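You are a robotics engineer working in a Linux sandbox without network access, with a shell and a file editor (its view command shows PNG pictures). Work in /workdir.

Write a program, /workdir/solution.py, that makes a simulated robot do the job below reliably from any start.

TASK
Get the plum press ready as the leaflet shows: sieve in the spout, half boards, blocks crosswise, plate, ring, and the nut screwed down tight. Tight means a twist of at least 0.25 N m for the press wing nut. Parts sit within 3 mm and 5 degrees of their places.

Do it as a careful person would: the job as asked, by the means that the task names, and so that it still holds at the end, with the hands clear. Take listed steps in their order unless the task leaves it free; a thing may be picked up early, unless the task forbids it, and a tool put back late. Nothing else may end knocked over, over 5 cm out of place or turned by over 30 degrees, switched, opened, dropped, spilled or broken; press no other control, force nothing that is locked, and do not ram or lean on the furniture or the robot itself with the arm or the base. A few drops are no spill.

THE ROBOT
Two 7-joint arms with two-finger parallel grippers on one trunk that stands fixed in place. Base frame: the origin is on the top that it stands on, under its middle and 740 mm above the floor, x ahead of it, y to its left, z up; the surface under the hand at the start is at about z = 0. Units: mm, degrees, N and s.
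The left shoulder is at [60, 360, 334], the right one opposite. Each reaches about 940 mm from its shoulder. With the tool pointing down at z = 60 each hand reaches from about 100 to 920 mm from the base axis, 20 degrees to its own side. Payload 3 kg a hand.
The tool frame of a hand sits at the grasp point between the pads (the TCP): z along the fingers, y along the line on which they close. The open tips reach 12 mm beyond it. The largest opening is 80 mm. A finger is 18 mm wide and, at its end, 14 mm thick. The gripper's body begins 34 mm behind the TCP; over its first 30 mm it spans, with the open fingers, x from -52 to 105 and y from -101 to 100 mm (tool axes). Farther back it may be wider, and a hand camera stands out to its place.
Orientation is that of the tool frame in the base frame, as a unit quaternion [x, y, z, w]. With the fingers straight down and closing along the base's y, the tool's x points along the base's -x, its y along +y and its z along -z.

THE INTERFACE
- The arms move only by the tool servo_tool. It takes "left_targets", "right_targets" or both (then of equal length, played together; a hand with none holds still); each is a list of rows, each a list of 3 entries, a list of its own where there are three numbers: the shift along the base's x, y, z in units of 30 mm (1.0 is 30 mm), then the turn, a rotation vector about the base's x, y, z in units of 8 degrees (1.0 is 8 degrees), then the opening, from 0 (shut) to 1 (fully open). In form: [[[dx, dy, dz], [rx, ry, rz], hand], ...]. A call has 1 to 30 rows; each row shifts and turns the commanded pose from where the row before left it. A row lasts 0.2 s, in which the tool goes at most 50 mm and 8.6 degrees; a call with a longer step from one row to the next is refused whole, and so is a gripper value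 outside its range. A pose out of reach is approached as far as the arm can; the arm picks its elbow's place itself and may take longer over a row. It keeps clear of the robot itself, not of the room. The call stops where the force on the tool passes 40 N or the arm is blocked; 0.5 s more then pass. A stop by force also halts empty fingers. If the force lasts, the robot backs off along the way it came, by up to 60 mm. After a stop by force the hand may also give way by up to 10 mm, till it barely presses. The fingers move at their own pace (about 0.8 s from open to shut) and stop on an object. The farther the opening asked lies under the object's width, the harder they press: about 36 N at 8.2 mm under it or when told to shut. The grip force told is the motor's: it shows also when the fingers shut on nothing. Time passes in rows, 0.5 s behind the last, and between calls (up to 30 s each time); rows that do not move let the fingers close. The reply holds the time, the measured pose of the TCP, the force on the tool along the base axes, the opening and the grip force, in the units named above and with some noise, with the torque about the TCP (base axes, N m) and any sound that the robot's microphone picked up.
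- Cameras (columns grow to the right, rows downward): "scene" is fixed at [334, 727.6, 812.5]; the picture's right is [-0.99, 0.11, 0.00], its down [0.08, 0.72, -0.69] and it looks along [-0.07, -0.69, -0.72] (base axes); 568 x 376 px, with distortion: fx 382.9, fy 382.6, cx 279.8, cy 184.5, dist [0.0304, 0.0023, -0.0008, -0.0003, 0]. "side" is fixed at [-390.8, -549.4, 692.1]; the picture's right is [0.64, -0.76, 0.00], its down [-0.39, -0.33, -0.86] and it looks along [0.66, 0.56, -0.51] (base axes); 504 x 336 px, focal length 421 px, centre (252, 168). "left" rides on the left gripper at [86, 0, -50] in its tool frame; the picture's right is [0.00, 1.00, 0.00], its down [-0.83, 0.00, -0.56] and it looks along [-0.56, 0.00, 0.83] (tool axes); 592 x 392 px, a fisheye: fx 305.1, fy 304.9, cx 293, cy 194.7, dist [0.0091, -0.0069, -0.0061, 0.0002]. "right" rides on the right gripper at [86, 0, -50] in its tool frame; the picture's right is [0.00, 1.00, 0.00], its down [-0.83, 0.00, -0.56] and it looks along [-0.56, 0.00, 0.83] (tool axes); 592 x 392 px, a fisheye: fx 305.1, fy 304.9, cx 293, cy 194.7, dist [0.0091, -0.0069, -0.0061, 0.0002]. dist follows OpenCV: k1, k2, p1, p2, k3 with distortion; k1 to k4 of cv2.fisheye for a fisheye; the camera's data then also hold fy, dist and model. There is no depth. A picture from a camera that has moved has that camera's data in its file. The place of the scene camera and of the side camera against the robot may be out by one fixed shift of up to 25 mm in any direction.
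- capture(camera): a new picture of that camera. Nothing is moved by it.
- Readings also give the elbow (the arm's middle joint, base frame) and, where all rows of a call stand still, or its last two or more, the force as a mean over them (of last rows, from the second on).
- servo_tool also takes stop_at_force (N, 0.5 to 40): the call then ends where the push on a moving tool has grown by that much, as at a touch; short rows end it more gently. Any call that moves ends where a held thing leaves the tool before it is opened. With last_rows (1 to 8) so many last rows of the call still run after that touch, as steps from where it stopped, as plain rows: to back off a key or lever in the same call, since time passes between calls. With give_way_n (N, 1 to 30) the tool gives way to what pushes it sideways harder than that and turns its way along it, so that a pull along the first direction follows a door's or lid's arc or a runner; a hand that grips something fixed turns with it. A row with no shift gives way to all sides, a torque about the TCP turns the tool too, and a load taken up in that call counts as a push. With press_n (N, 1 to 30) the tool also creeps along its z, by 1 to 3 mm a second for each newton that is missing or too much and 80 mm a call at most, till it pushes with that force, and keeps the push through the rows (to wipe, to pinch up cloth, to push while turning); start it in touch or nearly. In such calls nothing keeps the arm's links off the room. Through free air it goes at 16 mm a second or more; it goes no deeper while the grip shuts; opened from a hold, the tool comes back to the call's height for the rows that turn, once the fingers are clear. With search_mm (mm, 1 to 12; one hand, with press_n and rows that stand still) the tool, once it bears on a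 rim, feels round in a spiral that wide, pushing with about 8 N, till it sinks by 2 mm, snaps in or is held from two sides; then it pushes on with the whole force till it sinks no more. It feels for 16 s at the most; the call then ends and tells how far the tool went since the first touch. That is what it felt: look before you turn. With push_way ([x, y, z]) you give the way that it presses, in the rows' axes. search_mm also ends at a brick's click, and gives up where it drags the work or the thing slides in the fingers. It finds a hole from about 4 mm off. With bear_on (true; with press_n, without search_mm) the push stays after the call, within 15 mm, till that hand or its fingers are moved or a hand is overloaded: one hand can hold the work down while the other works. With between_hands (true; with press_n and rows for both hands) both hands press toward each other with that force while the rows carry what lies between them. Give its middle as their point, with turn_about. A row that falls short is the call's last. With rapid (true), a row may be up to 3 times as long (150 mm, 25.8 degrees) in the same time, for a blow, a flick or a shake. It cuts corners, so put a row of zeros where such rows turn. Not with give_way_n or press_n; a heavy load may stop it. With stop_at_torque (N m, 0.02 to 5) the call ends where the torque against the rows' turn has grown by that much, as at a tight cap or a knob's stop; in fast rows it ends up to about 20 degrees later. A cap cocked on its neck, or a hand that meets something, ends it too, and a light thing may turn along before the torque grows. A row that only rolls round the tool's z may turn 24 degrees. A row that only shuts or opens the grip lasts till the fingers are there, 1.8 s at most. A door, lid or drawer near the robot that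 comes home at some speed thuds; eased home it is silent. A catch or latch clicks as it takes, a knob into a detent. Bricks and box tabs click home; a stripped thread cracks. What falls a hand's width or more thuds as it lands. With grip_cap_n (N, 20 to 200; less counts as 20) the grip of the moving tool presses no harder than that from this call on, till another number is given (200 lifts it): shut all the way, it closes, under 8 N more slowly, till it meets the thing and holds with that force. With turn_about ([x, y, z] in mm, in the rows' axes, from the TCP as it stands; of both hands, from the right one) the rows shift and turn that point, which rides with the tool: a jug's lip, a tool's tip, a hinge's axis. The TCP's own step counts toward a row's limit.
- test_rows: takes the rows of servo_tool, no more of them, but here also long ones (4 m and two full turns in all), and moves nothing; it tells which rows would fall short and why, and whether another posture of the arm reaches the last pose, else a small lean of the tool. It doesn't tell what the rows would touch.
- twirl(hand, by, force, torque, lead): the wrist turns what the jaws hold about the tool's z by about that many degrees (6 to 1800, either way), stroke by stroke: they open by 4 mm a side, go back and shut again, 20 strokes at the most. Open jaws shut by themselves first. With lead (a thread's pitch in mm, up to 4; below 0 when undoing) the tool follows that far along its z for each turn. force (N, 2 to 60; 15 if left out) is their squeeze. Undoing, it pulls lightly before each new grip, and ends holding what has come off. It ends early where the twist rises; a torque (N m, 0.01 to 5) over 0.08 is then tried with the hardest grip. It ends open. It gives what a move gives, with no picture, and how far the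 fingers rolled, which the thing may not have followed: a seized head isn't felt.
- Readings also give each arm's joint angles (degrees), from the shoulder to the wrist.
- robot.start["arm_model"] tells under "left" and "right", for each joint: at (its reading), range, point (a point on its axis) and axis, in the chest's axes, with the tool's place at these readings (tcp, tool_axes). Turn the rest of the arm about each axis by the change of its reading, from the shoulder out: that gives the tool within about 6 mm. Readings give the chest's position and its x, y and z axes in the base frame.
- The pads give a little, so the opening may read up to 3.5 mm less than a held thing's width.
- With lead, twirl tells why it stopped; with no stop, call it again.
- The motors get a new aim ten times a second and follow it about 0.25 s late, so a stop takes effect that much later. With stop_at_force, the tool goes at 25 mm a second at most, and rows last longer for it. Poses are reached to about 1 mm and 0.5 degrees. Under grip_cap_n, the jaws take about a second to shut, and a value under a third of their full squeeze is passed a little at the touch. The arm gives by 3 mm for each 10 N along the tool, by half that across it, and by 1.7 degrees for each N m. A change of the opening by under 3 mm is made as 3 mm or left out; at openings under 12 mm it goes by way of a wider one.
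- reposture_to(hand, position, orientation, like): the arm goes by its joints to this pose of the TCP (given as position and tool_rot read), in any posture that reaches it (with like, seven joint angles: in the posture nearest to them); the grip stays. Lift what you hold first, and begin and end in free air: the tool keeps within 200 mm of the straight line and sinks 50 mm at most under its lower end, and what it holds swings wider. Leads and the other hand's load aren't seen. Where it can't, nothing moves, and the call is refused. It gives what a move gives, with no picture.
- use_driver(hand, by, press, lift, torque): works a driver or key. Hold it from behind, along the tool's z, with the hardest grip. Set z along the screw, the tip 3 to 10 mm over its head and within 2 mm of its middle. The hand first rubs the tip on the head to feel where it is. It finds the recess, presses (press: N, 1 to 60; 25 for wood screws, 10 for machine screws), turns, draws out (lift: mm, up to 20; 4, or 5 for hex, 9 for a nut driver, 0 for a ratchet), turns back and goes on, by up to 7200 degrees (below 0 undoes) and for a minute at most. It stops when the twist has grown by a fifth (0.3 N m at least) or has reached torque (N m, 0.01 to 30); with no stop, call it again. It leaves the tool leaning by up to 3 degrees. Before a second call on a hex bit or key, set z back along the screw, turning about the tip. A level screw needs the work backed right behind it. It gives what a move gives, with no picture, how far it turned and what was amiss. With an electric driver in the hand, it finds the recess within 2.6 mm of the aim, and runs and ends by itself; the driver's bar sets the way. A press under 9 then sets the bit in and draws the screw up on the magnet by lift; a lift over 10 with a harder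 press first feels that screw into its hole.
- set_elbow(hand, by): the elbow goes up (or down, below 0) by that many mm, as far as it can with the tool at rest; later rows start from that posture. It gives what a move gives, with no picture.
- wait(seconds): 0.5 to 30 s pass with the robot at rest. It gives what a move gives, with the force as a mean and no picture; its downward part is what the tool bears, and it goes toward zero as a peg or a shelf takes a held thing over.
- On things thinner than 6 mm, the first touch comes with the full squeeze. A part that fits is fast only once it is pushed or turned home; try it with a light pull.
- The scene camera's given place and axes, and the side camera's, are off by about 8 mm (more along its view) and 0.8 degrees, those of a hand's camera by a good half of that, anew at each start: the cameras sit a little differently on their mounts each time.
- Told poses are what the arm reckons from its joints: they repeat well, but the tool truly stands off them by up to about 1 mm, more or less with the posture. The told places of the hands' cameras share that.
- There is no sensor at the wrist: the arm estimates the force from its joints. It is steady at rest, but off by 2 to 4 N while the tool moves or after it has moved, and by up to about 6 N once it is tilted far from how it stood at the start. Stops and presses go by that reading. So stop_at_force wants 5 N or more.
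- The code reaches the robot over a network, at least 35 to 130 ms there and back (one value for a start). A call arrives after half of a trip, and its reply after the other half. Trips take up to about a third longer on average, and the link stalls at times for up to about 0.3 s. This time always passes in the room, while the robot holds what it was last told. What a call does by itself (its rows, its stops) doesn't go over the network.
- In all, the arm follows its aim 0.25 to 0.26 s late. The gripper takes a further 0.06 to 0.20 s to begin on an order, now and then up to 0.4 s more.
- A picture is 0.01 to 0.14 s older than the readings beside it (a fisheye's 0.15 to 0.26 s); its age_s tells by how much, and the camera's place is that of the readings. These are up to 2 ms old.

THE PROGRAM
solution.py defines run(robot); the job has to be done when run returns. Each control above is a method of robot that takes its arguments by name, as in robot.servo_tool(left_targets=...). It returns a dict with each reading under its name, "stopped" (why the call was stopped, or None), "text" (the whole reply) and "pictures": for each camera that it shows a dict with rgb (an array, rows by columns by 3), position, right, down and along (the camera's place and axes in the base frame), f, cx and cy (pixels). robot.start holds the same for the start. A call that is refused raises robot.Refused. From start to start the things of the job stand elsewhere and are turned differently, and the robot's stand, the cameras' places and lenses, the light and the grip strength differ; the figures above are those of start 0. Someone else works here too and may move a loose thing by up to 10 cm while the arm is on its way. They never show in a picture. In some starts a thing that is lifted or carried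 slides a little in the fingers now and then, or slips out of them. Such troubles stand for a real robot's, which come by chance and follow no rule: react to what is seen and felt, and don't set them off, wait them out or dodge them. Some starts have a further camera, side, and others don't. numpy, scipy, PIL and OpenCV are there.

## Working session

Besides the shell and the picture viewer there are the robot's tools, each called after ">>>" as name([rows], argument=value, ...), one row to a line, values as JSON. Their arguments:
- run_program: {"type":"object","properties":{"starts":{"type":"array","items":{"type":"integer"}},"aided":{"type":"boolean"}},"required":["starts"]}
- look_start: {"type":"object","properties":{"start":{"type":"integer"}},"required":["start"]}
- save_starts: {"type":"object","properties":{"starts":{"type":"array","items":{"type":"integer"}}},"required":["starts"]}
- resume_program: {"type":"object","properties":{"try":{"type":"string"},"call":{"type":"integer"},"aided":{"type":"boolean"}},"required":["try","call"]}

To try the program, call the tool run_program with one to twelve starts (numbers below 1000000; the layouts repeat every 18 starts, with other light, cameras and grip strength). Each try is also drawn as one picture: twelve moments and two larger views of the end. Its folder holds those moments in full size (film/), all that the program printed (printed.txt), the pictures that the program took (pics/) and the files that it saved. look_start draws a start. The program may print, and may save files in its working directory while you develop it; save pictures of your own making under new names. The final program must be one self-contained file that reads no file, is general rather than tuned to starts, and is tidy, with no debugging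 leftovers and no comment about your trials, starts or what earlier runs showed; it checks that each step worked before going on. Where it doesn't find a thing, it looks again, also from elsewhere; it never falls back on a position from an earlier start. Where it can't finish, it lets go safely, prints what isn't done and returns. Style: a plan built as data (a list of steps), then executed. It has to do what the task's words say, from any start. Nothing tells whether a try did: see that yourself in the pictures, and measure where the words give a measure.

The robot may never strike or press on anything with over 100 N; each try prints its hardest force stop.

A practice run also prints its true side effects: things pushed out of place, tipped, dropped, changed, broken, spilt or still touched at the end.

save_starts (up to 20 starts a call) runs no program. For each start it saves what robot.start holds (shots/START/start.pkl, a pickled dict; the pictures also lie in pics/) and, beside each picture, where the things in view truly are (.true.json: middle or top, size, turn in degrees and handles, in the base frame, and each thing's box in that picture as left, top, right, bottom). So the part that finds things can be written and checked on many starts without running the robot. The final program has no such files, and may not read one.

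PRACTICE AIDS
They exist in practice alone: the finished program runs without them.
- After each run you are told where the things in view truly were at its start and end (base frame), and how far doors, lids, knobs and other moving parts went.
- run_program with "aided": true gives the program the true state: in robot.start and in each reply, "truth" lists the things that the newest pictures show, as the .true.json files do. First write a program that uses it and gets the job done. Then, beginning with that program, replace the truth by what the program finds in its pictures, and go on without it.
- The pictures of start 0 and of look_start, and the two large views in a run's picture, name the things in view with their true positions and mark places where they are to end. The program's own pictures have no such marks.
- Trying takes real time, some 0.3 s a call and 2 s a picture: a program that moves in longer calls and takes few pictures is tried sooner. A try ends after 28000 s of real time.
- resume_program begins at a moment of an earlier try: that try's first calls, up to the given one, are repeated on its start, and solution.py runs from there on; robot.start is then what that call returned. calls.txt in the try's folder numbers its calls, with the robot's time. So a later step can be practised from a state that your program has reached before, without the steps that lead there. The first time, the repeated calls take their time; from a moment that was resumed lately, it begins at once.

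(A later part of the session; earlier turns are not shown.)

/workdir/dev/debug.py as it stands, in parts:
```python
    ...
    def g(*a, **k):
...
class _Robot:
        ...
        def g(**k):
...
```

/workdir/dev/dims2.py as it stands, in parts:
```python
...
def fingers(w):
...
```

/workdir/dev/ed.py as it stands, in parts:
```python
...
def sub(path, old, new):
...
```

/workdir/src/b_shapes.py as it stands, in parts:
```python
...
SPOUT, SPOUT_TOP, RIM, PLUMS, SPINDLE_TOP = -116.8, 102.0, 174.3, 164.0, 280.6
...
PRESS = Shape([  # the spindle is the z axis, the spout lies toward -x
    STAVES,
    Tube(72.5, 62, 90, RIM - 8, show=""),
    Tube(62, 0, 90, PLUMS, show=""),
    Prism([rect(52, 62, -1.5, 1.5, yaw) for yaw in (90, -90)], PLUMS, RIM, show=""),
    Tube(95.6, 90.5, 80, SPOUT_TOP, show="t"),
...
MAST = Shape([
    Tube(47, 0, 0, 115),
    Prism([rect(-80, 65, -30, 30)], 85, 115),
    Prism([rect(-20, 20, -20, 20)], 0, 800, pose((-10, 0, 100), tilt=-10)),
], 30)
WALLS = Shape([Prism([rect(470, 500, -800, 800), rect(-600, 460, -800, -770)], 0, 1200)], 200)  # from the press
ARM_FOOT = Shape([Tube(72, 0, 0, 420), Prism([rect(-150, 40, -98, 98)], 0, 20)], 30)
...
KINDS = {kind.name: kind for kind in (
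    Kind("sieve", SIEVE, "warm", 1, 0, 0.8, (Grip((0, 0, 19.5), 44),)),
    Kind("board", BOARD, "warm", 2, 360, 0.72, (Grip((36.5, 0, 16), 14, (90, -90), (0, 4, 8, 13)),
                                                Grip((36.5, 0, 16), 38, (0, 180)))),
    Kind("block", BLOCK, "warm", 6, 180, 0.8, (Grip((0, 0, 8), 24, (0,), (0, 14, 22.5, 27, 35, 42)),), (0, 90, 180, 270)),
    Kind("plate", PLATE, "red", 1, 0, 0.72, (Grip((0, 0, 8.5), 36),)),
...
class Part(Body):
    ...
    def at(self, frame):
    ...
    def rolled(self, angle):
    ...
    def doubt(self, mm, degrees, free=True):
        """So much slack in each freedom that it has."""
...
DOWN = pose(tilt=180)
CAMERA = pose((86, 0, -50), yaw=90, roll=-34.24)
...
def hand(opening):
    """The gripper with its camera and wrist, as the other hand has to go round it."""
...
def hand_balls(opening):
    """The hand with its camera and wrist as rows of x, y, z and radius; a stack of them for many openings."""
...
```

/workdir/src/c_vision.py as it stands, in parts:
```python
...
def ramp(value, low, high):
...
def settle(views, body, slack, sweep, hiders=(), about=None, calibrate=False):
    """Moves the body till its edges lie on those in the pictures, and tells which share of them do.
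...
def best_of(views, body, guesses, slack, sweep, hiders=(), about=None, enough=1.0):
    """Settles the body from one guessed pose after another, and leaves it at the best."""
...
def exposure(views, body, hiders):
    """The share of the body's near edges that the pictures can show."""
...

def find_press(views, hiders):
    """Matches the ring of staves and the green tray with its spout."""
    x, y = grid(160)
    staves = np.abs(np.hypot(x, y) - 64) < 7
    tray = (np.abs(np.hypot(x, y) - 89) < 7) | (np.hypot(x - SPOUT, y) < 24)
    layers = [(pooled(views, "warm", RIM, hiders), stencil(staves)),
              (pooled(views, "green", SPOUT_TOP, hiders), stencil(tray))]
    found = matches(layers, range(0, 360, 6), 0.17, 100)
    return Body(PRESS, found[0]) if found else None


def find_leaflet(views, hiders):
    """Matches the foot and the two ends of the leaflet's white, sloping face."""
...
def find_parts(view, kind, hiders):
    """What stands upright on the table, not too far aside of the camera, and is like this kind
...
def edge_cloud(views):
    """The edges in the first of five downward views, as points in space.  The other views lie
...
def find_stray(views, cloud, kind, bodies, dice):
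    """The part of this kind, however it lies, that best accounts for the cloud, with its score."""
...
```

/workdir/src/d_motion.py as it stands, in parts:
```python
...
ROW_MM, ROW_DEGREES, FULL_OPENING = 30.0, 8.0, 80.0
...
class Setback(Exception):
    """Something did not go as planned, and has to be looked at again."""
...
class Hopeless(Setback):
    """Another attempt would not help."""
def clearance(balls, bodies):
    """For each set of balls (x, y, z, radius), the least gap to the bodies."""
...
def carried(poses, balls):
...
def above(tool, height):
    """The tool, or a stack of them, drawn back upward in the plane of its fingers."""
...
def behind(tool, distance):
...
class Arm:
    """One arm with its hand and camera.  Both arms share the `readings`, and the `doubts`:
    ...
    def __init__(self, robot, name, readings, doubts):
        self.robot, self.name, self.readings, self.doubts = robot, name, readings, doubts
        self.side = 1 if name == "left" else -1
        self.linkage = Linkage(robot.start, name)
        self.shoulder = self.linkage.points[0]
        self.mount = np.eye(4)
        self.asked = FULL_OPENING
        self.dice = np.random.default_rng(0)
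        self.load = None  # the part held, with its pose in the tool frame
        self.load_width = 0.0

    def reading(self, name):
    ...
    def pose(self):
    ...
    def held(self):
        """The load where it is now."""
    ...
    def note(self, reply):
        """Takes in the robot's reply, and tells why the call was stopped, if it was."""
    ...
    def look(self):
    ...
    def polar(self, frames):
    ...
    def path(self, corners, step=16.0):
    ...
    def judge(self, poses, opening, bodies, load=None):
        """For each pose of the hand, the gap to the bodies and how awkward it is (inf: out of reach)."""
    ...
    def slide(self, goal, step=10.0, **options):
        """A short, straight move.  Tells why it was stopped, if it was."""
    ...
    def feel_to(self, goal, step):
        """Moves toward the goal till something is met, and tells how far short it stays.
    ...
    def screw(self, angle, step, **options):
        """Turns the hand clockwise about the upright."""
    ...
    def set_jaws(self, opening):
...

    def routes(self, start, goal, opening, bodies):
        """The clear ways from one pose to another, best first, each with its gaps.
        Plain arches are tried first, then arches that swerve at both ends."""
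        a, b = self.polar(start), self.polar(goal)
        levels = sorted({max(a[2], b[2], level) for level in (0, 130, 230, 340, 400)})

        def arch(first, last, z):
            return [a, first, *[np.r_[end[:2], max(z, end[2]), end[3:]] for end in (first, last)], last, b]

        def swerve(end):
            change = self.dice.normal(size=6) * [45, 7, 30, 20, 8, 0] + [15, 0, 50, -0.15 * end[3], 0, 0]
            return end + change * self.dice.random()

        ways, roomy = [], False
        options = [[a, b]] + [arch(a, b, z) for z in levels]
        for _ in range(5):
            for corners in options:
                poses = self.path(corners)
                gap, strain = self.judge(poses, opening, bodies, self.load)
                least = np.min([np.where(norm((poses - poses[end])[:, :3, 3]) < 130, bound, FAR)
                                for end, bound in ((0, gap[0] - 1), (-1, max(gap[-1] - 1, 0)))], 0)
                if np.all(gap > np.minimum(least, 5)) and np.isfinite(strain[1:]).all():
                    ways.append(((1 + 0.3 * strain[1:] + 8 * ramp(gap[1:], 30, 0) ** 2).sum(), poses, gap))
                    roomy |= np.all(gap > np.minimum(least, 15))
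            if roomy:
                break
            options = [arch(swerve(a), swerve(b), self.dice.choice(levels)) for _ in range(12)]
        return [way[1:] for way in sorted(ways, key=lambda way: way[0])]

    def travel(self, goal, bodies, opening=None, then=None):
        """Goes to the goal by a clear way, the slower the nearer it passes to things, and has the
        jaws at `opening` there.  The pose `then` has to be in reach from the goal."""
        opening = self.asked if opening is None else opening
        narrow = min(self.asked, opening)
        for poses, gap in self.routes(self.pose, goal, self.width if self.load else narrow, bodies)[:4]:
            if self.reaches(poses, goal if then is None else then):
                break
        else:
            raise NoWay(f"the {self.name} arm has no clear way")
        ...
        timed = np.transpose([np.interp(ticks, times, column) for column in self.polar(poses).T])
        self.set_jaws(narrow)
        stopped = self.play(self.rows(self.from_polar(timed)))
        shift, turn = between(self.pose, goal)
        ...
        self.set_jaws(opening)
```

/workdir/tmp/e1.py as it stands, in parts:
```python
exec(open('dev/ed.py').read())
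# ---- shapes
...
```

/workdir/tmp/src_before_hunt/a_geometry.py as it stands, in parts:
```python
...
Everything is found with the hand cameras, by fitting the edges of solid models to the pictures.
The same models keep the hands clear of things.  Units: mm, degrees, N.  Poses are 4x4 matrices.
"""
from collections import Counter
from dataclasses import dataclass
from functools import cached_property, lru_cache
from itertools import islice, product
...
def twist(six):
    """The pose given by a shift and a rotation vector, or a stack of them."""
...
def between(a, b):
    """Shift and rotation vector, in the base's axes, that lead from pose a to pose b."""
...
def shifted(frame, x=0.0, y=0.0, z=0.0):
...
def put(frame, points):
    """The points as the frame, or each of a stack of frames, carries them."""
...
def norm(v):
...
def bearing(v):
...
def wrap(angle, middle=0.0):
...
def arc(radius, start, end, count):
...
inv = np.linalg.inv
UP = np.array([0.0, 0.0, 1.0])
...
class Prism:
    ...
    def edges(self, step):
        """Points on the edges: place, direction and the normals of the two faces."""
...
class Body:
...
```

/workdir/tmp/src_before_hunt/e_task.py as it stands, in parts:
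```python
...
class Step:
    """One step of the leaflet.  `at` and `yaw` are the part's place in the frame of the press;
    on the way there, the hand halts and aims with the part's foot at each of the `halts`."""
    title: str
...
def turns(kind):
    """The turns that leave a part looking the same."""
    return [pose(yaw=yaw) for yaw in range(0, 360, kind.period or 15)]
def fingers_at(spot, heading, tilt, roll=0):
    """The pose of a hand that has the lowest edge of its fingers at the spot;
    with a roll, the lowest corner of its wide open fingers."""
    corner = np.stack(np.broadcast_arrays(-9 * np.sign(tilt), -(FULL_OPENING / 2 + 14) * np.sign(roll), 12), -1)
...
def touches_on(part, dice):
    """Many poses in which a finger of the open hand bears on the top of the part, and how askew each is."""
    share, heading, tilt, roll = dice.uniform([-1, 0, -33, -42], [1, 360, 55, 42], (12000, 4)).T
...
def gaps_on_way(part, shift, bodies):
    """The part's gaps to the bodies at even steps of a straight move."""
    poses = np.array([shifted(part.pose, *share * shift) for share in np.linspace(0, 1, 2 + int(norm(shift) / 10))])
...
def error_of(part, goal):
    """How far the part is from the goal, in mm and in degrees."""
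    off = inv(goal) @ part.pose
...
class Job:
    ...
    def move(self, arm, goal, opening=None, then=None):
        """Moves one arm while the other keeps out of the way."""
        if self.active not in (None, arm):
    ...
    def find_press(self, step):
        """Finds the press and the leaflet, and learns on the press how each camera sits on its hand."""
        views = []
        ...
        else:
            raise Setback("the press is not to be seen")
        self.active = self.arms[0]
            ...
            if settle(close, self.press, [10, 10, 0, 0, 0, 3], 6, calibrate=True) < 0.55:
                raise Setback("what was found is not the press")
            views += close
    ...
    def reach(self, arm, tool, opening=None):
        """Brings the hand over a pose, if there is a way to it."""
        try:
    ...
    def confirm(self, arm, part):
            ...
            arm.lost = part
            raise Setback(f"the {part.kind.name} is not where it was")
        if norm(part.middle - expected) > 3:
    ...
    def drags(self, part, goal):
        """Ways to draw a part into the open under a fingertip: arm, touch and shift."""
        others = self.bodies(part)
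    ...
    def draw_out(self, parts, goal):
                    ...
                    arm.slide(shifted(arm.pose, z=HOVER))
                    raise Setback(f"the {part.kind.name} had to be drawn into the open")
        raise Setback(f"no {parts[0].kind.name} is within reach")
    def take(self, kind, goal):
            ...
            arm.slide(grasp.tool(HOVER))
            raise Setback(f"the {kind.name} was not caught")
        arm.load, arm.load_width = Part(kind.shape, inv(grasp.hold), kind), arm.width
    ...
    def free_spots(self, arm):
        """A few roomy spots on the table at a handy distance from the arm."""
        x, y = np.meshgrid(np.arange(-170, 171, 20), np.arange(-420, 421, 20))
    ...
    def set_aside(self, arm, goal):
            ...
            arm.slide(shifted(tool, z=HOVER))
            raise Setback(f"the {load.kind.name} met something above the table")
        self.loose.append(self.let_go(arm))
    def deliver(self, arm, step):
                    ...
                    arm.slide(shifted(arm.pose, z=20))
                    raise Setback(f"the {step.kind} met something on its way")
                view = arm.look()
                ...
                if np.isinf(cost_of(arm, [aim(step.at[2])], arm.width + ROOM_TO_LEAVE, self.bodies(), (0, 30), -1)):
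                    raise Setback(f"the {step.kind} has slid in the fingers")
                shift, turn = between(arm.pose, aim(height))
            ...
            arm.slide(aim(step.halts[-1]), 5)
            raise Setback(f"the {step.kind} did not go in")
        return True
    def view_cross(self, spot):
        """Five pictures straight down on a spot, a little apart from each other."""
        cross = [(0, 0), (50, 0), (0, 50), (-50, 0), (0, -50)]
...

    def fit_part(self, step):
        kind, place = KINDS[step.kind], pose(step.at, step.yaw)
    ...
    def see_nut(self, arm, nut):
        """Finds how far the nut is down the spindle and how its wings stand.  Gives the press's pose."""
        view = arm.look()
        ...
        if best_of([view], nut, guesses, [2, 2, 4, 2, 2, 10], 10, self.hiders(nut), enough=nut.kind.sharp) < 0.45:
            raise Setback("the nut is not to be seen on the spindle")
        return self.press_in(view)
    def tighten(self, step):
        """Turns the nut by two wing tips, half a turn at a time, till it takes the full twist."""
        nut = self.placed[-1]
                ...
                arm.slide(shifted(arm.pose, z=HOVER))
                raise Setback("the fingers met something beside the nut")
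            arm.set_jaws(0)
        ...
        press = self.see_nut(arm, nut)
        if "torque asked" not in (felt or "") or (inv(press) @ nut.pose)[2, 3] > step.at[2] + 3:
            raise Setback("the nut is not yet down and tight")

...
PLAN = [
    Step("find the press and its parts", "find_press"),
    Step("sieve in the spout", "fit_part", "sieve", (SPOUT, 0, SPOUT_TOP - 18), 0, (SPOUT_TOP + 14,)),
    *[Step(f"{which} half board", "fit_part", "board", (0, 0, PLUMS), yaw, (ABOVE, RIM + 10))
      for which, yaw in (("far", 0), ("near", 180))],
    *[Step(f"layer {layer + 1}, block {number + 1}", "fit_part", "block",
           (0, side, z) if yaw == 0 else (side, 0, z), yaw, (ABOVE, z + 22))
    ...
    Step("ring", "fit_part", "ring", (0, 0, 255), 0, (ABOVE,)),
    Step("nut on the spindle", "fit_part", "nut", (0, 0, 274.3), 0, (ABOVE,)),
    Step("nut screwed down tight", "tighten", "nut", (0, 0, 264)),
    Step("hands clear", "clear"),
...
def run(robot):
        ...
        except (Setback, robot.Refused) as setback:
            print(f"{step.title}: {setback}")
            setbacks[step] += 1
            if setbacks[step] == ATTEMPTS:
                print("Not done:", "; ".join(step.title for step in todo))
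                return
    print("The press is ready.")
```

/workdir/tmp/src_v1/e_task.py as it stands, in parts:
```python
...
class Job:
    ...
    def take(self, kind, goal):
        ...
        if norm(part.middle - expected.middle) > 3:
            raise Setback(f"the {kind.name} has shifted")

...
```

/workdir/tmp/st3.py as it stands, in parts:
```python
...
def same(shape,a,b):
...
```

```bash
cd /workdir && rm src/e_task.py && cat > src/e_holds.py <<'E'
# ---------------------------------------------------------------- holds
# A hold is a pose of the tool in the frame of a part.  Holds come in sets: poses, widths and costs.

HOVER = 45.0  # height over a grasp from which the hand looks at it
ROOM_TO_TAKE, ROOM_TO_LEAVE = 13.0, 7.0  # how much wider than the part the jaws open
DETOUR = 14.0  # the cost of setting a part down to take it anew
STAND_OFF = 60.0  # how far apart the hands wait before and after a handover


@dataclass
class Grasp:
    arm: Arm
    part: Part
    hold: np.ndarray
    width: float
    cost: float

    def tool(self, height=0.0):
        return above(self.part.pose @ self.hold, height)


def turns(kind):
    """The turns that leave a part looking the same."""
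    return [pose(yaw=yaw) for yaw in range(0, 360, kind.period or 15)]


def fingers_at(spot, heading, tilt, roll=0):
    """The pose of a hand that has the lowest edge of its fingers at the spot;
    with a roll, the lowest corner of its wide open fingers."""
    corner = np.stack(np.broadcast_arrays(-9 * np.sign(tilt), -(FULL_OPENING / 2 + 14) * np.sign(roll), 12), -1)
    return pose(spot, heading, tilt, roll) @ DOWN @ pose(-corner)


def as_set(shape, rows):
    """The set of those holds that keep the part away from the lens."""
    holds, widths, costs = map(np.array, zip(*rows))
    keep = shape.distance((holds @ CAMERA)[:, :3, 3]) > 25
    return holds[keep], widths[keep], costs[keep]


@lru_cache(maxsize=None)
def planned_holds(kind):
    """The holds in which a part is put in its place."""
    return as_set(kind.shape, [
        (spin @ pose(grip.spot, heading) @ fingers_at((along, 0, 0), 0, tilt), grip.width, abs(tilt) / 50 + (along / 25) ** 2)
        for grip in kind.grips
        for heading, along, tilt, spin in product(grip.headings, grip.alongs, grip.tilts, turns(kind))])


def leaves(part, tools, openings):
    """The least gap to the part and to the table as the open hand rises from each of these poses."""
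    stages = [carried(above(tools, height), hand_balls(openings)) for height in (0, 8, 16, 30)]
    return np.min([(stages[0][..., 2] - stages[0][..., 3]).min(1), *[clearance(balls, [part]) for balls in stages]], 0)


def sets_down(part, holds, widths):
    """Whether the part can be stood upright on the table in each of these holds."""
    return (holds[:, 2, 2] < -0.4) & (leaves(part.at(pose()), holds, widths + ROOM_TO_LEAVE) > -0.5)


def pinches(part, dice, count=6000):
    """Makeshift holds from above on a part that lies anyhow: the jaws close along one of its axes,
    or a little more level than that, and both pads bear on it well within their edges."""
    skin = put(part.pose, part.shape.skin)
    axes = np.array([sign * axis for spin in turns(part.kind) for axis in (part.pose @ spin)[:3, :3].T for sign in (1, -1)])
    jaws = dice.choice(axes[np.abs(axes[:, 2]) < 0.65], count)
    slope = np.degrees(np.arcsin(jaws[:, 2]))
    askew = np.sign(slope) * np.minimum(np.abs(slope), dice.choice([0, 7, 14], count))
    tools = pose(dice.choice(skin, count) + dice.normal(0, 4, (count, 3)), bearing(jaws) - 90, 0, slope - askew)
    rows = []
    for tool, skew in zip(tools @ pose(tilt=dice.uniform(-35, 55, count)) @ DOWN, askew):
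        x, y, z = put(inv(tool), skin).T
        inward = np.minimum(9 - np.abs(x), 9.5 - np.abs(z - 2.5))
        pad, core = y[inward > 0], y[inward > 3]
        if core.size and max(np.ptp(pad) - 0.7, 5) < np.ptp(core) < FULL_OPENING - ROOM_TO_TAKE:
            borne = min(np.sum(pad < pad.min() + 1), np.sum(pad > pad.max() - 1))
            lever = norm(put(inv(tool), skin.mean(0))[[0, 2]])
            rows.append((inv(part.pose) @ shifted(tool, *tool[:3, 1] * (pad.min() + pad.max()) / 2), np.ptp(pad),
                         30 / (borne + 3) + abs(skew) / 7 + (lever / 25) ** 2))
    holds, widths, costs = as_set(part.shape, rows)
    keep = leaves(part, part.pose @ holds, widths + ROOM_TO_TAKE) > 1.5
    costs += DETOUR * (2 - sets_down(part, holds, widths))
    return holds[keep], widths[keep], costs[keep]


def takeovers(load, width):
    """The planned holds in which a second hand can take the load from the first, best first."""
    holds, widths, costs = planned_holds(load.kind)
    giver = [Body(hand(round(width + room)), behind(inv(load.pose), back))
             for room, back in ((0, 0), (ROOM_TO_LEAVE + 1, 0), (ROOM_TO_LEAVE + 1, 20))]
    gaps = np.min([clearance(carried(behind(holds, back), hand_balls(widths + room)), giver)
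                   for room, back in ((0, 0), (ROOM_TO_TAKE, 0), (ROOM_TO_TAKE, 20), (ROOM_TO_TAKE, 45))], 0)
    costs = costs + 40 / np.maximum(gaps, 1)
    best = [i for i in np.argsort(costs) if gaps[i] > 4][:16]
    return holds[best], widths[best], costs[best]


def leads_on(grasp):
    """Whether the part can be set down upright or handed over after this grasp."""
    return (sets_down(grasp.part, grasp.hold[None], grasp.width)[0]
            or len(takeovers(grasp.part.at(inv(grasp.hold)), grasp.width)[0]) > 2)


def touches_on(part, dice):
    """Many poses in which a finger of the open hand bears on the top of the part, and how askew each is."""
    share, heading, tilt, roll = dice.uniform([-1, 0, -33, -42], [1, 360, 55, 42], (12000, 4)).T
    size, points = part.shape.high - part.shape.low, part.points
    spots = points.mean(0) + np.outer(share, part.pose[:3, size.argmax()] * (size.max() / 2 - 16))
    spots[:, 2] = [points[norm((points - spot)[:, :2]) < 19, 2].max(initial=0) for spot in spots]
    return fingers_at(spots, heading, tilt, roll), np.abs(np.abs(roll) - 10) / 30 + 2 * np.abs(share)


def cost_of(arm, tools, openings, bodies, distances, least, away=above):
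    """How cramped and awkward it is to come to each pose from these distances (inf: it can't be done)."""
    tools = np.reshape(tools, (-1, 4, 4))
    openings = np.broadcast_to(openings, len(tools))
    costs = np.where(tools[:, 2, 2] < (-0.4 if away is above else 0.5), 0, np.inf)
    for distance, first in product(distances, range(0, len(tools), 500)):
        live = first + np.flatnonzero(np.isfinite(costs[first:first + 500]))
        if len(live):
            gap, strain = arm.judge(away(tools[live], distance), openings[live], bodies)
            cramp = np.where(gap > least, 8 * (least + 0.3) / (np.maximum(gap, least) + 0.3), np.inf)
            costs[live] += (strain + cramp) / (1 + 2 * (distance > 0))
    return costs


def cheapest(costs, count):
    return [i for i in np.argsort(costs)[:count] if np.isfinite(costs[i])]


def gaps_on_way(part, shift, bodies):
    """The part's gaps to the bodies at even steps of a straight move."""
    poses = np.array([shifted(part.pose, *share * shift) for share in np.linspace(0, 1, 2 + int(norm(shift) / 10))])
    return clearance(carried(poses, part.shape.outline), bodies)


def error_of(part, goal):
    """How far the part is from the goal, in mm and in degrees."""
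    off = inv(goal) @ part.pose
    lean = np.degrees(np.arccos(np.clip(off[2, 2], -1, 1)))
    period = part.kind.period
    spin = abs(wrap(bearing(off[:, 0]) * 360 / period) * period / 360) if period else 0
    return norm(put(off, part.shape.middle * (UP if period < 360 else 1)) - part.shape.middle), np.hypot(lean, spin)


E
cat > src/f_task.py <<'E'
# ---------------------------------------------------------------- the job

ABOVE = SPINDLE_TOP + 14
TWIST, PITCH = 0.5, 1.75  # N m to which the nut is tightened; mm it sinks in a turn
ATTEMPTS = 24


@dataclass(frozen=True)
class Step:
    """One step of the leaflet.  `at` and `yaw` are the part's place in the frame of the press;
    on the way there, the hand halts and aims with the part's foot at each of the `halts`."""
    title: str
    action: str
    kind: str = ""
    at: tuple = (0, 0, 0)
    yaw: float = 0.0
    halts: tuple = ()

    @property
    def place(self):
        return pose(self.at, self.yaw)


class Job:
    def __init__(self, robot, plan):
        self.robot, self.plan = robot, plan
        self.done = {}  # the steps that are done, each with the part that it has put in place
        self.loose, self.doubts = [], []
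        readings = dict(robot.start)
        self.arms = [Arm(robot, name, readings, self.doubts) for name in ("left", "right")]
        self.fixed = [Body(MAST, pose())] + [Body(ARM_FOOT, pose(arm.shoulder * [1, 1, 0])) for arm in self.arms]
        self.press = self.leaflet = None
        self.dice = np.random.default_rng(0)
        self.misses = 0  # the grasps that have failed in a row

    @property
    def todo(self):
        return [step for step in self.plan if step not in self.done]

    @property
    def placed(self):
        return [part for part in self.done.values() if part]

    @property
    def holders(self):
        return [arm for arm in self.arms if arm.load]

    def other(self, arm):
        return self.arms[arm is self.arms[0]]

    def bodies(self, *without):
        known = [*self.fixed, self.press, self.leaflet, *self.loose, *self.placed]
        return [body for body in known if body and body not in without]

    def hiders(self, *without):
        return self.bodies(*without) + [arm.held for arm in self.holders]

    def spare(self, kind):
        return [part for part in self.loose if part.kind is kind]

    def missing(self):
        known = self.loose + self.placed + [arm.load for arm in self.holders]
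        return [kind for kind in KINDS.values() if sum(part.kind is kind for part in known) < kind.count]

    def goal_of(self, kind):
        return self.press.pose @ next(step.place for step in self.todo if step.kind == kind.name)

    def on_press(self, point):
        return point[2] > 60 and norm((point - self.press.pose[:3, 3])[:2]) < 150

    def undo(self, part):
        """Counts a part as loose again, and with it all that was stacked on it."""
        if part in self.placed:
            for step, other in list(self.done.items()):
                if other is part or other and other.pose[2, 3] - 8 > part.pose[2, 3] > SPOUT_TOP:
                    self.loose.append(self.done.pop(step))

    def forget(self, part):
        self.undo(part)
        self.loose.remove(part)

    def lose(self, part, why):
        self.forget(part)
        self.doubts.append(part.middle)
        return Setback(f"the {part.kind.name} {why}")

    # ---- moving

    def park(self, arm):
        if not arm.aside:
            y = self.press.pose[1, 3] + 540 * arm.side if self.press else arm.shoulder[1]
            arm.travel(pose((330, y, 400), tilt=20) @ DOWN, self.bodies() + self.other(arm).bodies)
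            arm.aside = True

    def move(self, arm, goal, opening=None, then=None):
        """Moves one arm while the other keeps out of the way."""
        self.park(self.other(arm))
        arm.travel(goal, self.bodies() + self.other(arm).bodies, opening, then)

    def reach(self, arm, tool, opening=None, height=HOVER):
        """Brings the hand over a pose, if there is a way to it."""
        with suppress(NoWay):
            self.move(arm, above(tool, height), opening, tool)
            return True
        return False

    def look_at(self, arm, point, distance, yaw=0.0, tilt=34.0):
        camera = pose(point, yaw, tilt) @ DOWN @ pose(-CAMERA[:3, 3]) @ CAMERA @ pose((0, 0, -distance))
        self.move(arm, camera @ inv(CAMERA))
        return arm.look()

    # ---- finding things

    def find_press(self, step):
        """Finds the press and the leaflet, and learns on the press how each camera sits on its hand."""
        views = []
        for x, y in ((330, 280), (450, 200), (300, 450)):
            for arm in self.arms:
                self.other(arm).aside = True
                views.append(self.look_at(arm, (x, y * arm.side, 0), 480))
            self.press = find_press(views, self.fixed)
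            if self.press:
                break
        else:
            raise Setback("the press is not to be seen")
        self.arms[0].aside = False
        for arm in self.arms[::-1]:
            middle = put(self.press.pose, RIM * UP)
            ahead = bearing(middle - arm.shoulder)
            close = [self.look_at(arm, middle, distance, ahead + arm.side * heading, tilt) for heading, tilt, distance
                     in ((70, 34, 260), (70, 10, 330), (-70, 34, 260), (-70, 5, 270))]
            settle(close, self.press, [10, 10, 0, 0, 0, 3], 24, calibrate=True)
            guesses = [self.press.pose @ pose(yaw=yaw) for yaw in range(-12, 13, 2)]
            best_of(close, self.press, guesses, [2, 2, 0, 0, 0, 1], 0, about=self.press.pose)
            close.append(self.look_at(arm, (middle[0] + 10, middle[1] + 240 * arm.side, 0), 440))
            if settle(close, self.press, [10, 10, 0, 0, 0, 3], 6, calibrate=True) < 0.55:
                raise Setback("what was found is not the press")
            views += close
        self.fixed.append(Body(WALLS, pose(self.press.pose[:3, 3])))
        self.leaflet = find_leaflet(views, self.bodies(self.leaflet))
        for view in (views[-6], views[-1]):
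            self.take_stock(view)
        if self.missing():
            self.doubts.append(self.press.pose[:3, 3])

    def take_stock(self, view):
        """Adds the missing parts that stand upright on the table in this picture."""
        fits = {part: fit for kind in self.missing() for part, fit in find_parts(view, kind, self.hiders()).items()}
        for part in sorted(fits, key=fits.get, reverse=True):
            apart = (all(other.distance(part.points).min() > -3 for other in self.bodies())
                     and all(norm(other.middle - part.middle) > 20 for other in self.loose))
            if fits[part] > 0.7 and apart and part.kind in self.missing():
                self.loose.append(part)

    def find_strays(self, views, cloud):
        while self.missing():
            found = [find_stray(views, cloud, kind, self.bodies(), self.dice) for kind in self.missing()]
            part, score = max(found, key=lambda stray: stray[1])
            if score < 15:
                break
            self.loose.append(part)

    def verify(self, views):
        """Checks the known parts that these pictures show well.  Tells whether one of them is gone."""
        gone = False
        for part in sorted(self.loose + self.placed, key=lambda part: -part.middle[2]):
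            if exposure(views, part, self.bodies(part)) > 0.5:
                seen = part.at(part.pose)
                if settle(views, seen, part.doubt(3, 3, not part.flat), 4, self.bodies(part)) < 0.7 * part.kind.sharp:
                    self.forget(part)
                    gone = True
                    continue
                if any(other is part and not self.in_place(seen, step, views) for step, other in self.done.items()):
                    self.undo(part)
                part.pose = seen.pose
        return gone

    def view_cross(self, spot):
        """Five pictures straight down on a spot, a little apart from each other."""
        cross = [(0, 0), (50, 0), (0, 50), (-50, 0), (0, -50)]
        options = []
        for arm, z, yaw in product(self.arms, (320, 380, 440), range(0, 360, 30)):
            tools = np.array([pose((*spot[:2], z), yaw) @ pose((x + 35, y, 0), tilt=34) @ DOWN @ pose(-CAMERA[:3, 3])
                              for x, y in cross])
            gap, strain = arm.judge(tools, FULL_OPENING, self.bodies())
            if gap.min() > 35 and np.isfinite(strain).all():
                options.append((strain.max() + z / 60 + arm.aside + self.dice.random(), arm, tools))
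        for _, arm, tools in sorted(options, key=lambda option: option[0])[:6]:
            with suppress(NoWay):
                return [self.move(arm, tool, FULL_OPENING) or arm.look() for tool in tools]
        return []

    def inspect(self, spot):
        """Finds out anew how things lie round a spot."""
        if views := self.view_cross(spot):
            cloud = edge_cloud(views)
            self.find_strays(views, cloud)
            if self.verify(views):
                self.find_strays(views, cloud)
            self.take_stock(views[0])

    def hunt(self, kind):
        """Inspects the spots in doubt, then the table farther and farther from them till no part is missing.
        For want of a part of this kind it goes over the table twice."""
        middle = last = self.press.pose[:3, 3]
        for arm in self.arms:
            if arm.pose[2, 3] < ABOVE + 30:
                arm.slide(shifted(arm.pose, z=40))
        while self.doubts:
            last = self.doubts[-1]
            distance = norm((last - middle)[:2])
            if distance > 90:
                self.inspect(last)
            if distance < 90 + 1.2 * min(last[2], 130):
                self.inspect(middle)
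            self.doubts.pop()
        spots = [middle + (x, y, 0) for x, y in product((-190, 0, 190, 370), range(-570, 400, 190))]
        for again, spot in product((0, 1), sorted(spots, key=lambda spot: norm((spot - last)[:2]))):
            if not self.missing() or again and self.spare(kind):
                return
            self.inspect(spot + again * self.dice.uniform(-70, 70, 3))
        if not self.spare(kind):
            raise Hopeless(f"no {kind.name} is to be found")

    def press_in(self, views):
        """The press as it stands in these pictures, which cancels the arm's own errors."""
        press = Body(PRESS, self.press.pose)
        guesses = [shifted(press.pose, *shift) for shift in sorted(product((0, 2.5, -2.5), repeat=2), key=norm)]
        fit = best_of(views, press, guesses, [2, 2, 1, 0, 0, 0.5], 6, self.hiders(self.press), enough=0.75)
        return press.pose if fit > 0.68 else self.press.pose

    def in_place(self, part, step, views):
        distance, angle = error_of(part, self.press_in(views) @ step.place)
        return distance < 2.5 and angle < 4.2

    def see_load(self, arm):
        """Finds how the part lies between the fingers, and gives the picture."""
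        load = arm.load
        slips = sorted(product(range(-18, 19, 6), (0,), (-6, 0, 6), (0,), range(-45, 46, 9), (0,)), key=norm)
        slips += [(0, 0, 0, roll, 0, 0) for roll in (7, -7, 14, -14)]
        for _ in range(2):
            view, part = arm.look(), arm.held
            guesses = [arm.pose @ twist(slip) @ load.pose for slip in slips]
            if best_of([view], part, guesses, [6, 1, 6, 2, 10, 2], 18, about=arm.pose, enough=load.kind.sharp) > 0.88 * load.kind.sharp:
                load.pose = inv(arm.pose) @ part.pose
                return view
            arm.slide(shifted(arm.pose, z=40))
        self.put_down(arm)
        raise Setback(f"the {load.kind.name} was not to be seen in the hand")

    # ---- taking a part

    def grasps(self, parts, bodies, planned=True, room=ROOM_TO_TAKE):
        """Grasps on these parts, best first; those that can also put the part in its place lead.
        For grasps other than the planned ones, the parts have to lie alike."""
        kind, grasps = parts[0].kind, []
        goal, spins = self.goal_of(kind), len(turns(kind))
        holds, widths, hold_costs = planned_holds(kind) if planned else pinches(parts[0], self.dice)
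        others = {part: [body for body in bodies if body is not part] for part in parts}
        parts = [part for part in parts if gaps_on_way(part, HOVER * UP, others[part])[1:].min() > -1.5]
        for arm in self.arms:
            costs = hold_costs + 0.5 * arm.aside + 3 * self.misses * self.dice.random(len(holds))
            if planned:
                placing = cost_of(arm, goal @ holds, widths + ROOM_TO_LEAVE, self.bodies(*self.loose), (0, 30, 70), 0.8)
                costs += np.minimum(placing.reshape(-1, spins).min(1).repeat(spins), DETOUR)
            for part in parts:
                total = costs + 2 * (arm.side * (part.middle[1] - goal[1, 3]) < 0) + cost_of(
                    arm, part.pose @ holds, widths + room, others[part], (0, HOVER / 2, HOVER), room / 2 - 3)
                grasps += [Grasp(arm, part, holds[i], widths[i], total[i]) for i in cheapest(total, 5 if planned else 12)]
        return sorted(grasps, key=lambda grasp: grasp.cost)

    def approach(self, parts, room):
        """Brings a hand over one of the parts, and gives the grasp that it is ready for."""
        def options():
            yield from self.grasps(parts, self.bodies(), True, room)[:30]
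            for part in parts:
                yield from filter(leads_on, self.grasps([part], self.bodies(), False, room))

        return next((grasp for grasp in options() if self.reach(grasp.arm, grasp.tool(), grasp.width + room)), None)

    def confirm(self, arm, part):
        """Looks whether the part under the hand lies as it was thought to."""
        expected, kind = part.points, part.kind
        guesses = [part.rolled(angle) for angle in kind.rolls]
        if best_of([arm.look()], part, guesses, part.doubt(6, 6, not part.flat), 15, self.hiders(part),
                   enough=kind.sharp) < 0.88 * kind.sharp:
            raise self.lose(part, "is not where it was")
        if norm(part.points - expected).max() > 4.5:
            raise Setback(f"the {kind.name} has shifted")

    def drags(self, part):
        """Ways to draw a part into the open under a fingertip: arm, touch and shift."""
        others = self.bodies(part)
        shifts = [np.r_[way, 0] for length in (35, 70, 105, 140) for way in arc(length, 0, 360, 17)[:-1]]
        ends = {part.at(shifted(part.pose, *shift)): shift for shift in shifts
                if (gaps := gaps_on_way(part, shift, others)).min() > min(gaps[0] - 0.5, 4) and gaps[-1] > 8}
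        grasps = self.grasps(list(ends), others, part.upright) if ends else []
        touches, leans = touches_on(part, self.dice)
        starts = {arm: leans + cost_of(arm, touches, FULL_OPENING, others, (-2, HOVER), 3.5) for arm in self.arms}
        for end in dict.fromkeys(g.part for g in sorted(grasps, key=lambda g: g.cost + norm(ends[g.part]) / 25)):
            for arm in sorted(self.arms, key=lambda arm: starts[arm].min()):
                best = np.argsort(starts[arm])[:80]
                costs = starts[arm][best] + sum(
                    cost_of(arm, shifted(touches[best], *share * ends[end]), FULL_OPENING, others, (-2,), 3.5) / 5
                    for share in np.linspace(0.2, 1, 5))
                if np.isfinite(costs).any():
                    yield arm, touches[best[costs.argmin()]], ends[end]

    def draw_out(self, parts):
        for part in (part for part in parts if part.middle[2] < 30):
            for arm, touch, shift in islice(self.drags(part), 8):
                if self.reach(arm, touch, FULL_OPENING):
                    self.confirm(arm, part)
                    arm.slide(above(touch, 8))
                    arm.slide(above(touch, -8), 2, stop_at_force=6)
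                    start = arm.pose
                    arm.slide(shifted(start, *shift), 5, press_n=8, push_way=[0, 0, -1], stop_at_force=15)
                    part.pose = shifted(part.pose, *between(start, arm.pose)[0][:2])
                    arm.slide(above(arm.pose, HOVER))
                    raise Setback(f"the {part.kind.name} had to be drawn into the open")

    def take(self, parts):
        grasp = self.approach(parts, ROOM_TO_TAKE) or self.draw_out(parts) or self.approach(parts, ROOM_TO_LEAVE + 1)
        if not grasp:
            raise self.lose(parts[0], "can't be got at")
        arm, part, opening = grasp.arm, grasp.part, grasp.arm.asked
        self.confirm(arm, part)
        arm.slide(grasp.tool(30))
        if arm.feel_to(grasp.tool(), 5) > 3 or not arm.catch(part, grasp.hold, grasp.width):
            self.misses += 1
            arm.set_jaws(opening)
            arm.slide(grasp.tool(HOVER))
            raise self.lose(part, "was not caught")
        self.misses = 0
        self.loose.remove(part)
        if self.on_press(part.middle):
            self.doubts.append(self.press.pose[:3, 3])
            arm.slide(shifted(arm.pose, z=max(HOVER, ABOVE - part.points[:, 2].min())), 6)
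        else:
            arm.slide(shifted(arm.pose, z=HOVER))
        self.see_load(arm)

    # ---- getting a better hold

    def let_go(self, arm, room=ROOM_TO_LEAVE + 1):
        part, arm.load = arm.held, None
        self.loose.append(part)
        arm.set_jaws(arm.width + room)
        arm.slide(shifted(arm.pose, z=HOVER), 8)
        return part

    def free_spots(self, arm):
        """A few roomy spots on the table at a handy distance from the arm."""
        x, y = np.meshgrid(np.arange(-170, 171, 20), np.arange(-420, 421, 20))
        spots = np.c_[x.ravel(), y.ravel(), np.zeros(x.size)] + self.press.pose[:3, 3]
        room = clearance(np.c_[spots + 15 * UP, np.full(x.size, 60)][:, None], self.bodies())
        costs = 100 / np.maximum(room, 0.1) + np.abs(norm((spots - arm.shoulder)[:, :2]) - 380) / 100
        chosen = []
        for i in np.argsort(costs):
            if room[i] > 2 and len(chosen) < 5 and all(norm(spots[i] - spot) > 70 for spot in chosen):
                chosen.append(spots[i])
        return chosen

    def set_aside(self, arm):
        """Stands the part on the table where it can be taken in a way that suits its place, if that can be done."""
        load = arm.load
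        if not sets_down(load, inv(load.pose)[None], arm.width)[0]:
            return False
        parts = [load.at(pose(spot, yaw)) for spot in self.free_spots(arm) for yaw in range(0, 360, 30)]
        costs = dict(zip(parts, cost_of(arm, [part.pose @ inv(load.pose) for part in parts],
                                        arm.width + ROOM_TO_LEAVE, self.bodies(), (0, HOVER), 5)))
        parts = [part for part in parts if np.isfinite(costs[part])]
        grasps = self.grasps(parts, self.bodies()) if parts else []
        for place in dict.fromkeys(g.part for g in sorted(grasps, key=lambda g: g.cost + costs[g.part])):
            if self.reach(arm, place.pose @ inv(load.pose)):
                break
        else:
            return False
        self.see_load(arm)
        tool = place.pose @ inv(load.pose)
        arm.slide(shifted(tool, z=15))
        if arm.feel_to(shifted(tool, z=-1), 3) > 8:
            arm.slide(shifted(tool, z=HOVER))
            raise Setback(f"the {load.kind.name} met something above the table")
        self.let_go(arm)
        return True

    def put_down(self, arm):
        """Lowers the part onto a free spot however it is held, to be found anew there."""
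        tools = [pose(spot + 14 * UP, yaw) @ DOWN for spot in self.free_spots(arm) for yaw in range(0, 360, 45)]
        for i in cheapest(cost_of(arm, tools, FULL_OPENING, self.bodies(), (0, 50, 100), 10), 12):
            if self.reach(arm, tools[i], height=100):
                arm.feel_to(tools[i], 3)
                part = self.let_go(arm, 2 * ROOM_TO_TAKE)
                self.forget(part)
                self.doubts.append(part.middle)
                return

    def meetings(self, giver, taker, count=8000):
        """Ways for the hands to meet, best first: the giver's pose, and the taker's hold with its width."""
        holds, widths, costs = takeovers(giver.load, giver.width)
        if not len(holds):
            return []
        x, y, z, *turn = self.dice.uniform([230, -380, 110, 0, -50, -110], [560, 380, 440, 360, 70, 110], (count, 6)).T
        gives, chosen = pose(np.c_[x, y, z], *turn) @ DOWN, self.dice.choice(len(holds), count)
        takes = gives @ giver.load.pose @ holds[chosen]
        total = costs[chosen] + z / 100 + 4 * ramp(norm(np.c_[x, y] - self.press.pose[:2, 3]), 220, 140)
        total[np.abs(takes[:, 2, 0]) > 0.95] = np.inf
        for arm, tools in ((giver, gives), (taker, takes)):
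            total[arm.side * tools[:, 1, 2] > 0.3] = np.inf
        for arm, tools in ((giver, gives), (taker, takes)):
            live = np.isfinite(total)
            total[live] += cost_of(arm, tools[live], FULL_OPENING, self.bodies(), (0, STAND_OFF), 30, behind)
        return [(gives[i], holds[chosen[i]], widths[chosen[i]]) for i in cheapest(total, 8)]

    def hand_over(self, giver):
        """Passes the part into one of its planned holds in the other hand, if that can be done."""
        taker, load = self.other(giver), giver.load
        for give, hold, width in self.meetings(giver, taker):
            with suppress(NoWay):
                self.move(giver, give, then=behind(give, STAND_OFF))
                expected = load.points
                self.see_load(giver)
                if norm(load.points - expected).max() > 3:
                    raise Setback(f"the {load.kind.name} has slid in the fingers")
                tool = giver.held.pose @ hold
                taker.travel(behind(tool, STAND_OFF), self.bodies() + giver.bodies, width + ROOM_TO_TAKE, tool)
                break
        else:
            return False
        caught = taker.feel_to(tool, 4) < 3 and taker.catch(load, hold, width)
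        empty = giver if caught else taker
        empty.load = None
        empty.set_jaws(empty.width + ROOM_TO_LEAVE + 1)
        empty.slide(behind(empty.pose, STAND_OFF), 6)
        self.see_load(self.other(empty))
        return True

    # ---- putting it in its place

    def deliver(self, arm, step):
        """Brings the held part to its place, if that can be done in this hold."""
        load, press = arm.load, self.press.pose
        places = [step.place @ spin for spin in turns(load.kind)]

        def aim(height):
            return press @ shifted(place, z=height - step.at[2]) @ inv(load.pose)

        costs = cost_of(arm, press @ places @ inv(load.pose), arm.width + ROOM_TO_LEAVE, self.bodies(), (0, 30, 70), 0)
        for place in [places[i] for i in cheapest(costs, 5)]:
            with suppress(NoWay):
                self.move(arm, aim(step.halts[0]), then=aim(step.at[2]))
                break
        else:
            return False
        for height in step.halts:
            for attempt in range(4):
                if (attempt or height != step.halts[0]) and arm.feel_to(aim(height), 5) > 4:
                    arm.slide(shifted(arm.pose, z=20))
                    raise Setback(f"the {step.kind} met something on its way")
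                press = self.press_in([self.see_load(arm)])
                if np.isinf(cost_of(arm, aim(step.at[2]), arm.width + ROOM_TO_LEAVE, self.bodies(), (0, 30), -1)):
                    raise Setback(f"the {step.kind} has slid in the fingers")
                shift, turn = between(arm.pose, aim(height))
                if norm(shift[:2]) < 0.8 and norm(turn) < 1.5:
                    break
        arm.slide(aim(step.halts[-1] - 2), 3)
        if arm.feel_to(aim(step.at[2] - 1), 2.5) > 3.5:
            arm.slide(aim(step.halts[-1]), 5)
            raise Setback(f"the {step.kind} did not go in")
        return True

    def fit_part(self, step):
        """Puts a part in its place.  What has fallen onto the press is taken off first."""
        kind = KINDS[step.kind]
        if not self.holders:
            if self.doubts or not self.spare(kind):
                self.hunt(kind)
            if self.todo[0] is not step:
                raise Setback("an earlier step has to be done again")
            clutter = sorted((part for part in self.loose if self.on_press(part.middle)), key=lambda part: part.middle[2])
            self.take(clutter[-1:] or self.spare(kind))
        arm = self.holders[0]
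        arm.tries += 1
        if arm.tries == 4:
            self.doubts.append(self.press.pose[:3, 3])
        if self.doubts or not self.deliver(arm, step):
            if arm.tries > 5 or not (self.set_aside(arm) or self.hand_over(arm)):
                self.put_down(arm)
            raise Setback("the part had to change its hold")
        part = self.let_go(arm)
        view = arm.look()
        if settle([view], part, part.doubt(3, 2.5), 10, self.hiders(part)) < 0.7 * kind.sharp:
            raise self.lose(part, "is not to be seen in its place")
        if not self.in_place(part, step, [view]):
            raise Setback(f"the {kind.name} lies off its place")
        return self.loose.pop()

    def see_nut(self, arm, nut):
        """Finds how far the nut is down the spindle and how its wings stand.  Gives the press's pose."""
        view = arm.look()
        guesses = [shifted(nut.pose, z=z) @ pose(yaw=yaw)
                   for z in (0, -4, 4, -8, 8, -12) for yaw in (0, 15, -15, 30, -30, 45)]
        if best_of([view], nut, guesses, [2, 2, 4, 2, 2, 10], 10, self.hiders(nut), enough=nut.kind.sharp) < 0.45:
            raise Setback("the nut is not to be seen on the spindle")
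        return self.press_in([view])

    def tighten(self, step):
        """Turns the nut by two wing tips, half a turn at a time, till it takes the full twist."""
        nut = self.placed[-1]
        hold, width, _ = (column[0] for column in planned_holds(nut.kind))
        opening = width + ROOM_TO_TAKE

        def upright(press, yaw):
            return pose((*press[:2, 3], nut.pose[2, 3]), bearing(nut.pose[:, 0]) + yaw) @ hold

        def strain(arm, yaw):
            stroke = np.array([upright(self.press.pose, yaw - turned) for turned in range(0, 220, 18)])
            unbroken = np.all(np.diff(arm.polar(stroke)[:, 3]) < 0)
            return cost_of(arm, stroke, opening, self.bodies(nut), (0,), 2).max() if unbroken else np.inf

        arm, yaw = min(product(self.arms, range(0, 360, 90)), key=lambda way: strain(*way) + way[0].aside)
        self.move(arm, shifted(upright(self.press.pose, yaw), z=HOVER), opening)
        start = upright(self.see_nut(arm, nut), yaw)
        for _ in range(int(2 * (nut.pose[2, 3] - step.at[2]) / PITCH) + 4):
            if arm.feel_to(start, 5) > 3:
                arm.slide(shifted(arm.pose, z=HOVER))
                raise Setback("the fingers met something beside the nut")
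            arm.set_jaws(0)
            caught = abs(arm.width - width) < 3
            ended = not caught or arm.screw(180, 7.5, stop_at_torque=TWIST)
            arm.set_jaws(opening)
            if ended:
                break
            arm.screw(-180, 22.5)
            start = shifted(start, z=-PITCH / 2)
        felt = caught and arm.note(self.robot.twirl(hand=arm.name, by=20, force=60, torque=TWIST, lead=PITCH))
        nut.pose, arm.asked = arm.pose @ inv(hold), arm.width
        arm.set_jaws(opening)
        arm.slide(shifted(arm.pose, z=HOVER))
        press = self.see_nut(arm, nut)
        if "torque asked" not in (felt or "") or (inv(press) @ nut.pose)[2, 3] > step.at[2] + 3:
            raise Setback("the nut is not yet down and tight")

    def clear(self, step):
        for arm in self.holders:
            self.put_down(arm)
        for arm in self.arms:
            self.park(arm)


PLAN = [
    Step("find the press and its parts", "find_press"),
    Step("sieve in the spout", "fit_part", "sieve", (SPOUT, 0, SPOUT_TOP - 18), 0, (SPOUT_TOP + 14,)),
    *[Step(f"{which} half board", "fit_part", "board", (0, 0, PLUMS), yaw, (ABOVE, RIM + 10))
      for which, yaw in (("far", 0), ("near", 180))],
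    *[Step(f"layer {layer + 1}, block {number + 1}", "fit_part", "block",
           (0, side, z) if yaw == 0 else (side, 0, z), yaw, (ABOVE, z + 22))
      for layer, (z, yaw) in enumerate(((178, 0), (195, 90), (212, 0)))
      for number, side in enumerate((-32, 32) if yaw == 0 else (32, -32))],
    Step("plate", "fit_part", "plate", (0, 0, 234), 0, (ABOVE,)),
    Step("ring", "fit_part", "ring", (0, 0, 255), 0, (ABOVE,)),
    Step("nut on the spindle", "fit_part", "nut", (0, 0, 274.3), 0, (ABOVE,)),
    Step("nut screwed down tight", "tighten", "nut", (0, 0, 264)),
    Step("hands clear", "clear"),
]


def run(robot):
    job, setbacks = Job(robot, PLAN), Counter()
    troubles = (Setback, robot.Refused, ValueError)
    while job.todo:
        step = job.todo[0]
        try:
            job.done[step] = getattr(job, step.action)(step)
        except troubles as setback:
            print(f"{step.title}: {setback}")
            setbacks[step] += 1
            if setbacks[step] == ATTEMPTS or isinstance(setback, Hopeless):
                with suppress(*troubles):
                    job.clear(step)
                print("Not done:", "; ".join(step.title for step in job.todo))
                return
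    print("The press is ready.")
E
cat > tmp/e2.py <<'E'
exec(open('dev/ed.py').read())
sub(A,'from dataclasses import dataclass\n','from contextlib import suppress\nfrom dataclasses import dataclass\n')
sub(D,'''        self.load_width = 0.0
''','''        self.load_width, self.tries = 0.0, 0
        self.aside = True  # whether it is out of the other arm's way
''')
sub(D,'''    def routes(self''','''    def catch(self, part, hold, width):
        """Shuts the jaws on the part, and tells whether they hold it."""
        self.set_jaws(0)
        if max(width - 7, width / 2) < self.width < width + 2:
            self.load, self.load_width, self.tries = part.at(inv(hold)), self.width, 0
        return self.load is not None

    def routes(self''')
sub(D,'''        self.set_jaws(narrow)
''','''        self.aside = False
        self.set_jaws(narrow)
''')
s=open(D).read().rstrip('\n')+'\n\n\n'; open(D,'w').write(s)
E
python tmp/e2.py; sed -i "s#^A,B,C,D,E,G=.*#A,B,C,D,H,E,G='src/a_geometry.py','src/b_shapes.py','src/c_vision.py','src/d_motion.py','src/e_holds.py','src/f_task.py','dev/debug.py'#" dev/ed.py; python dev/build.py; python -c "
import sys; sys.path.insert(0,'dev'); import sol
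for k in sol.KINDS.values(): print(k.name, len(sol.planned_holds(k)[0]))"; wc -l dev/sol.py
```

```text
sieve 216
board 90
block 100
plate 216
ring 144
nut 36
1779 dev/sol.py
```

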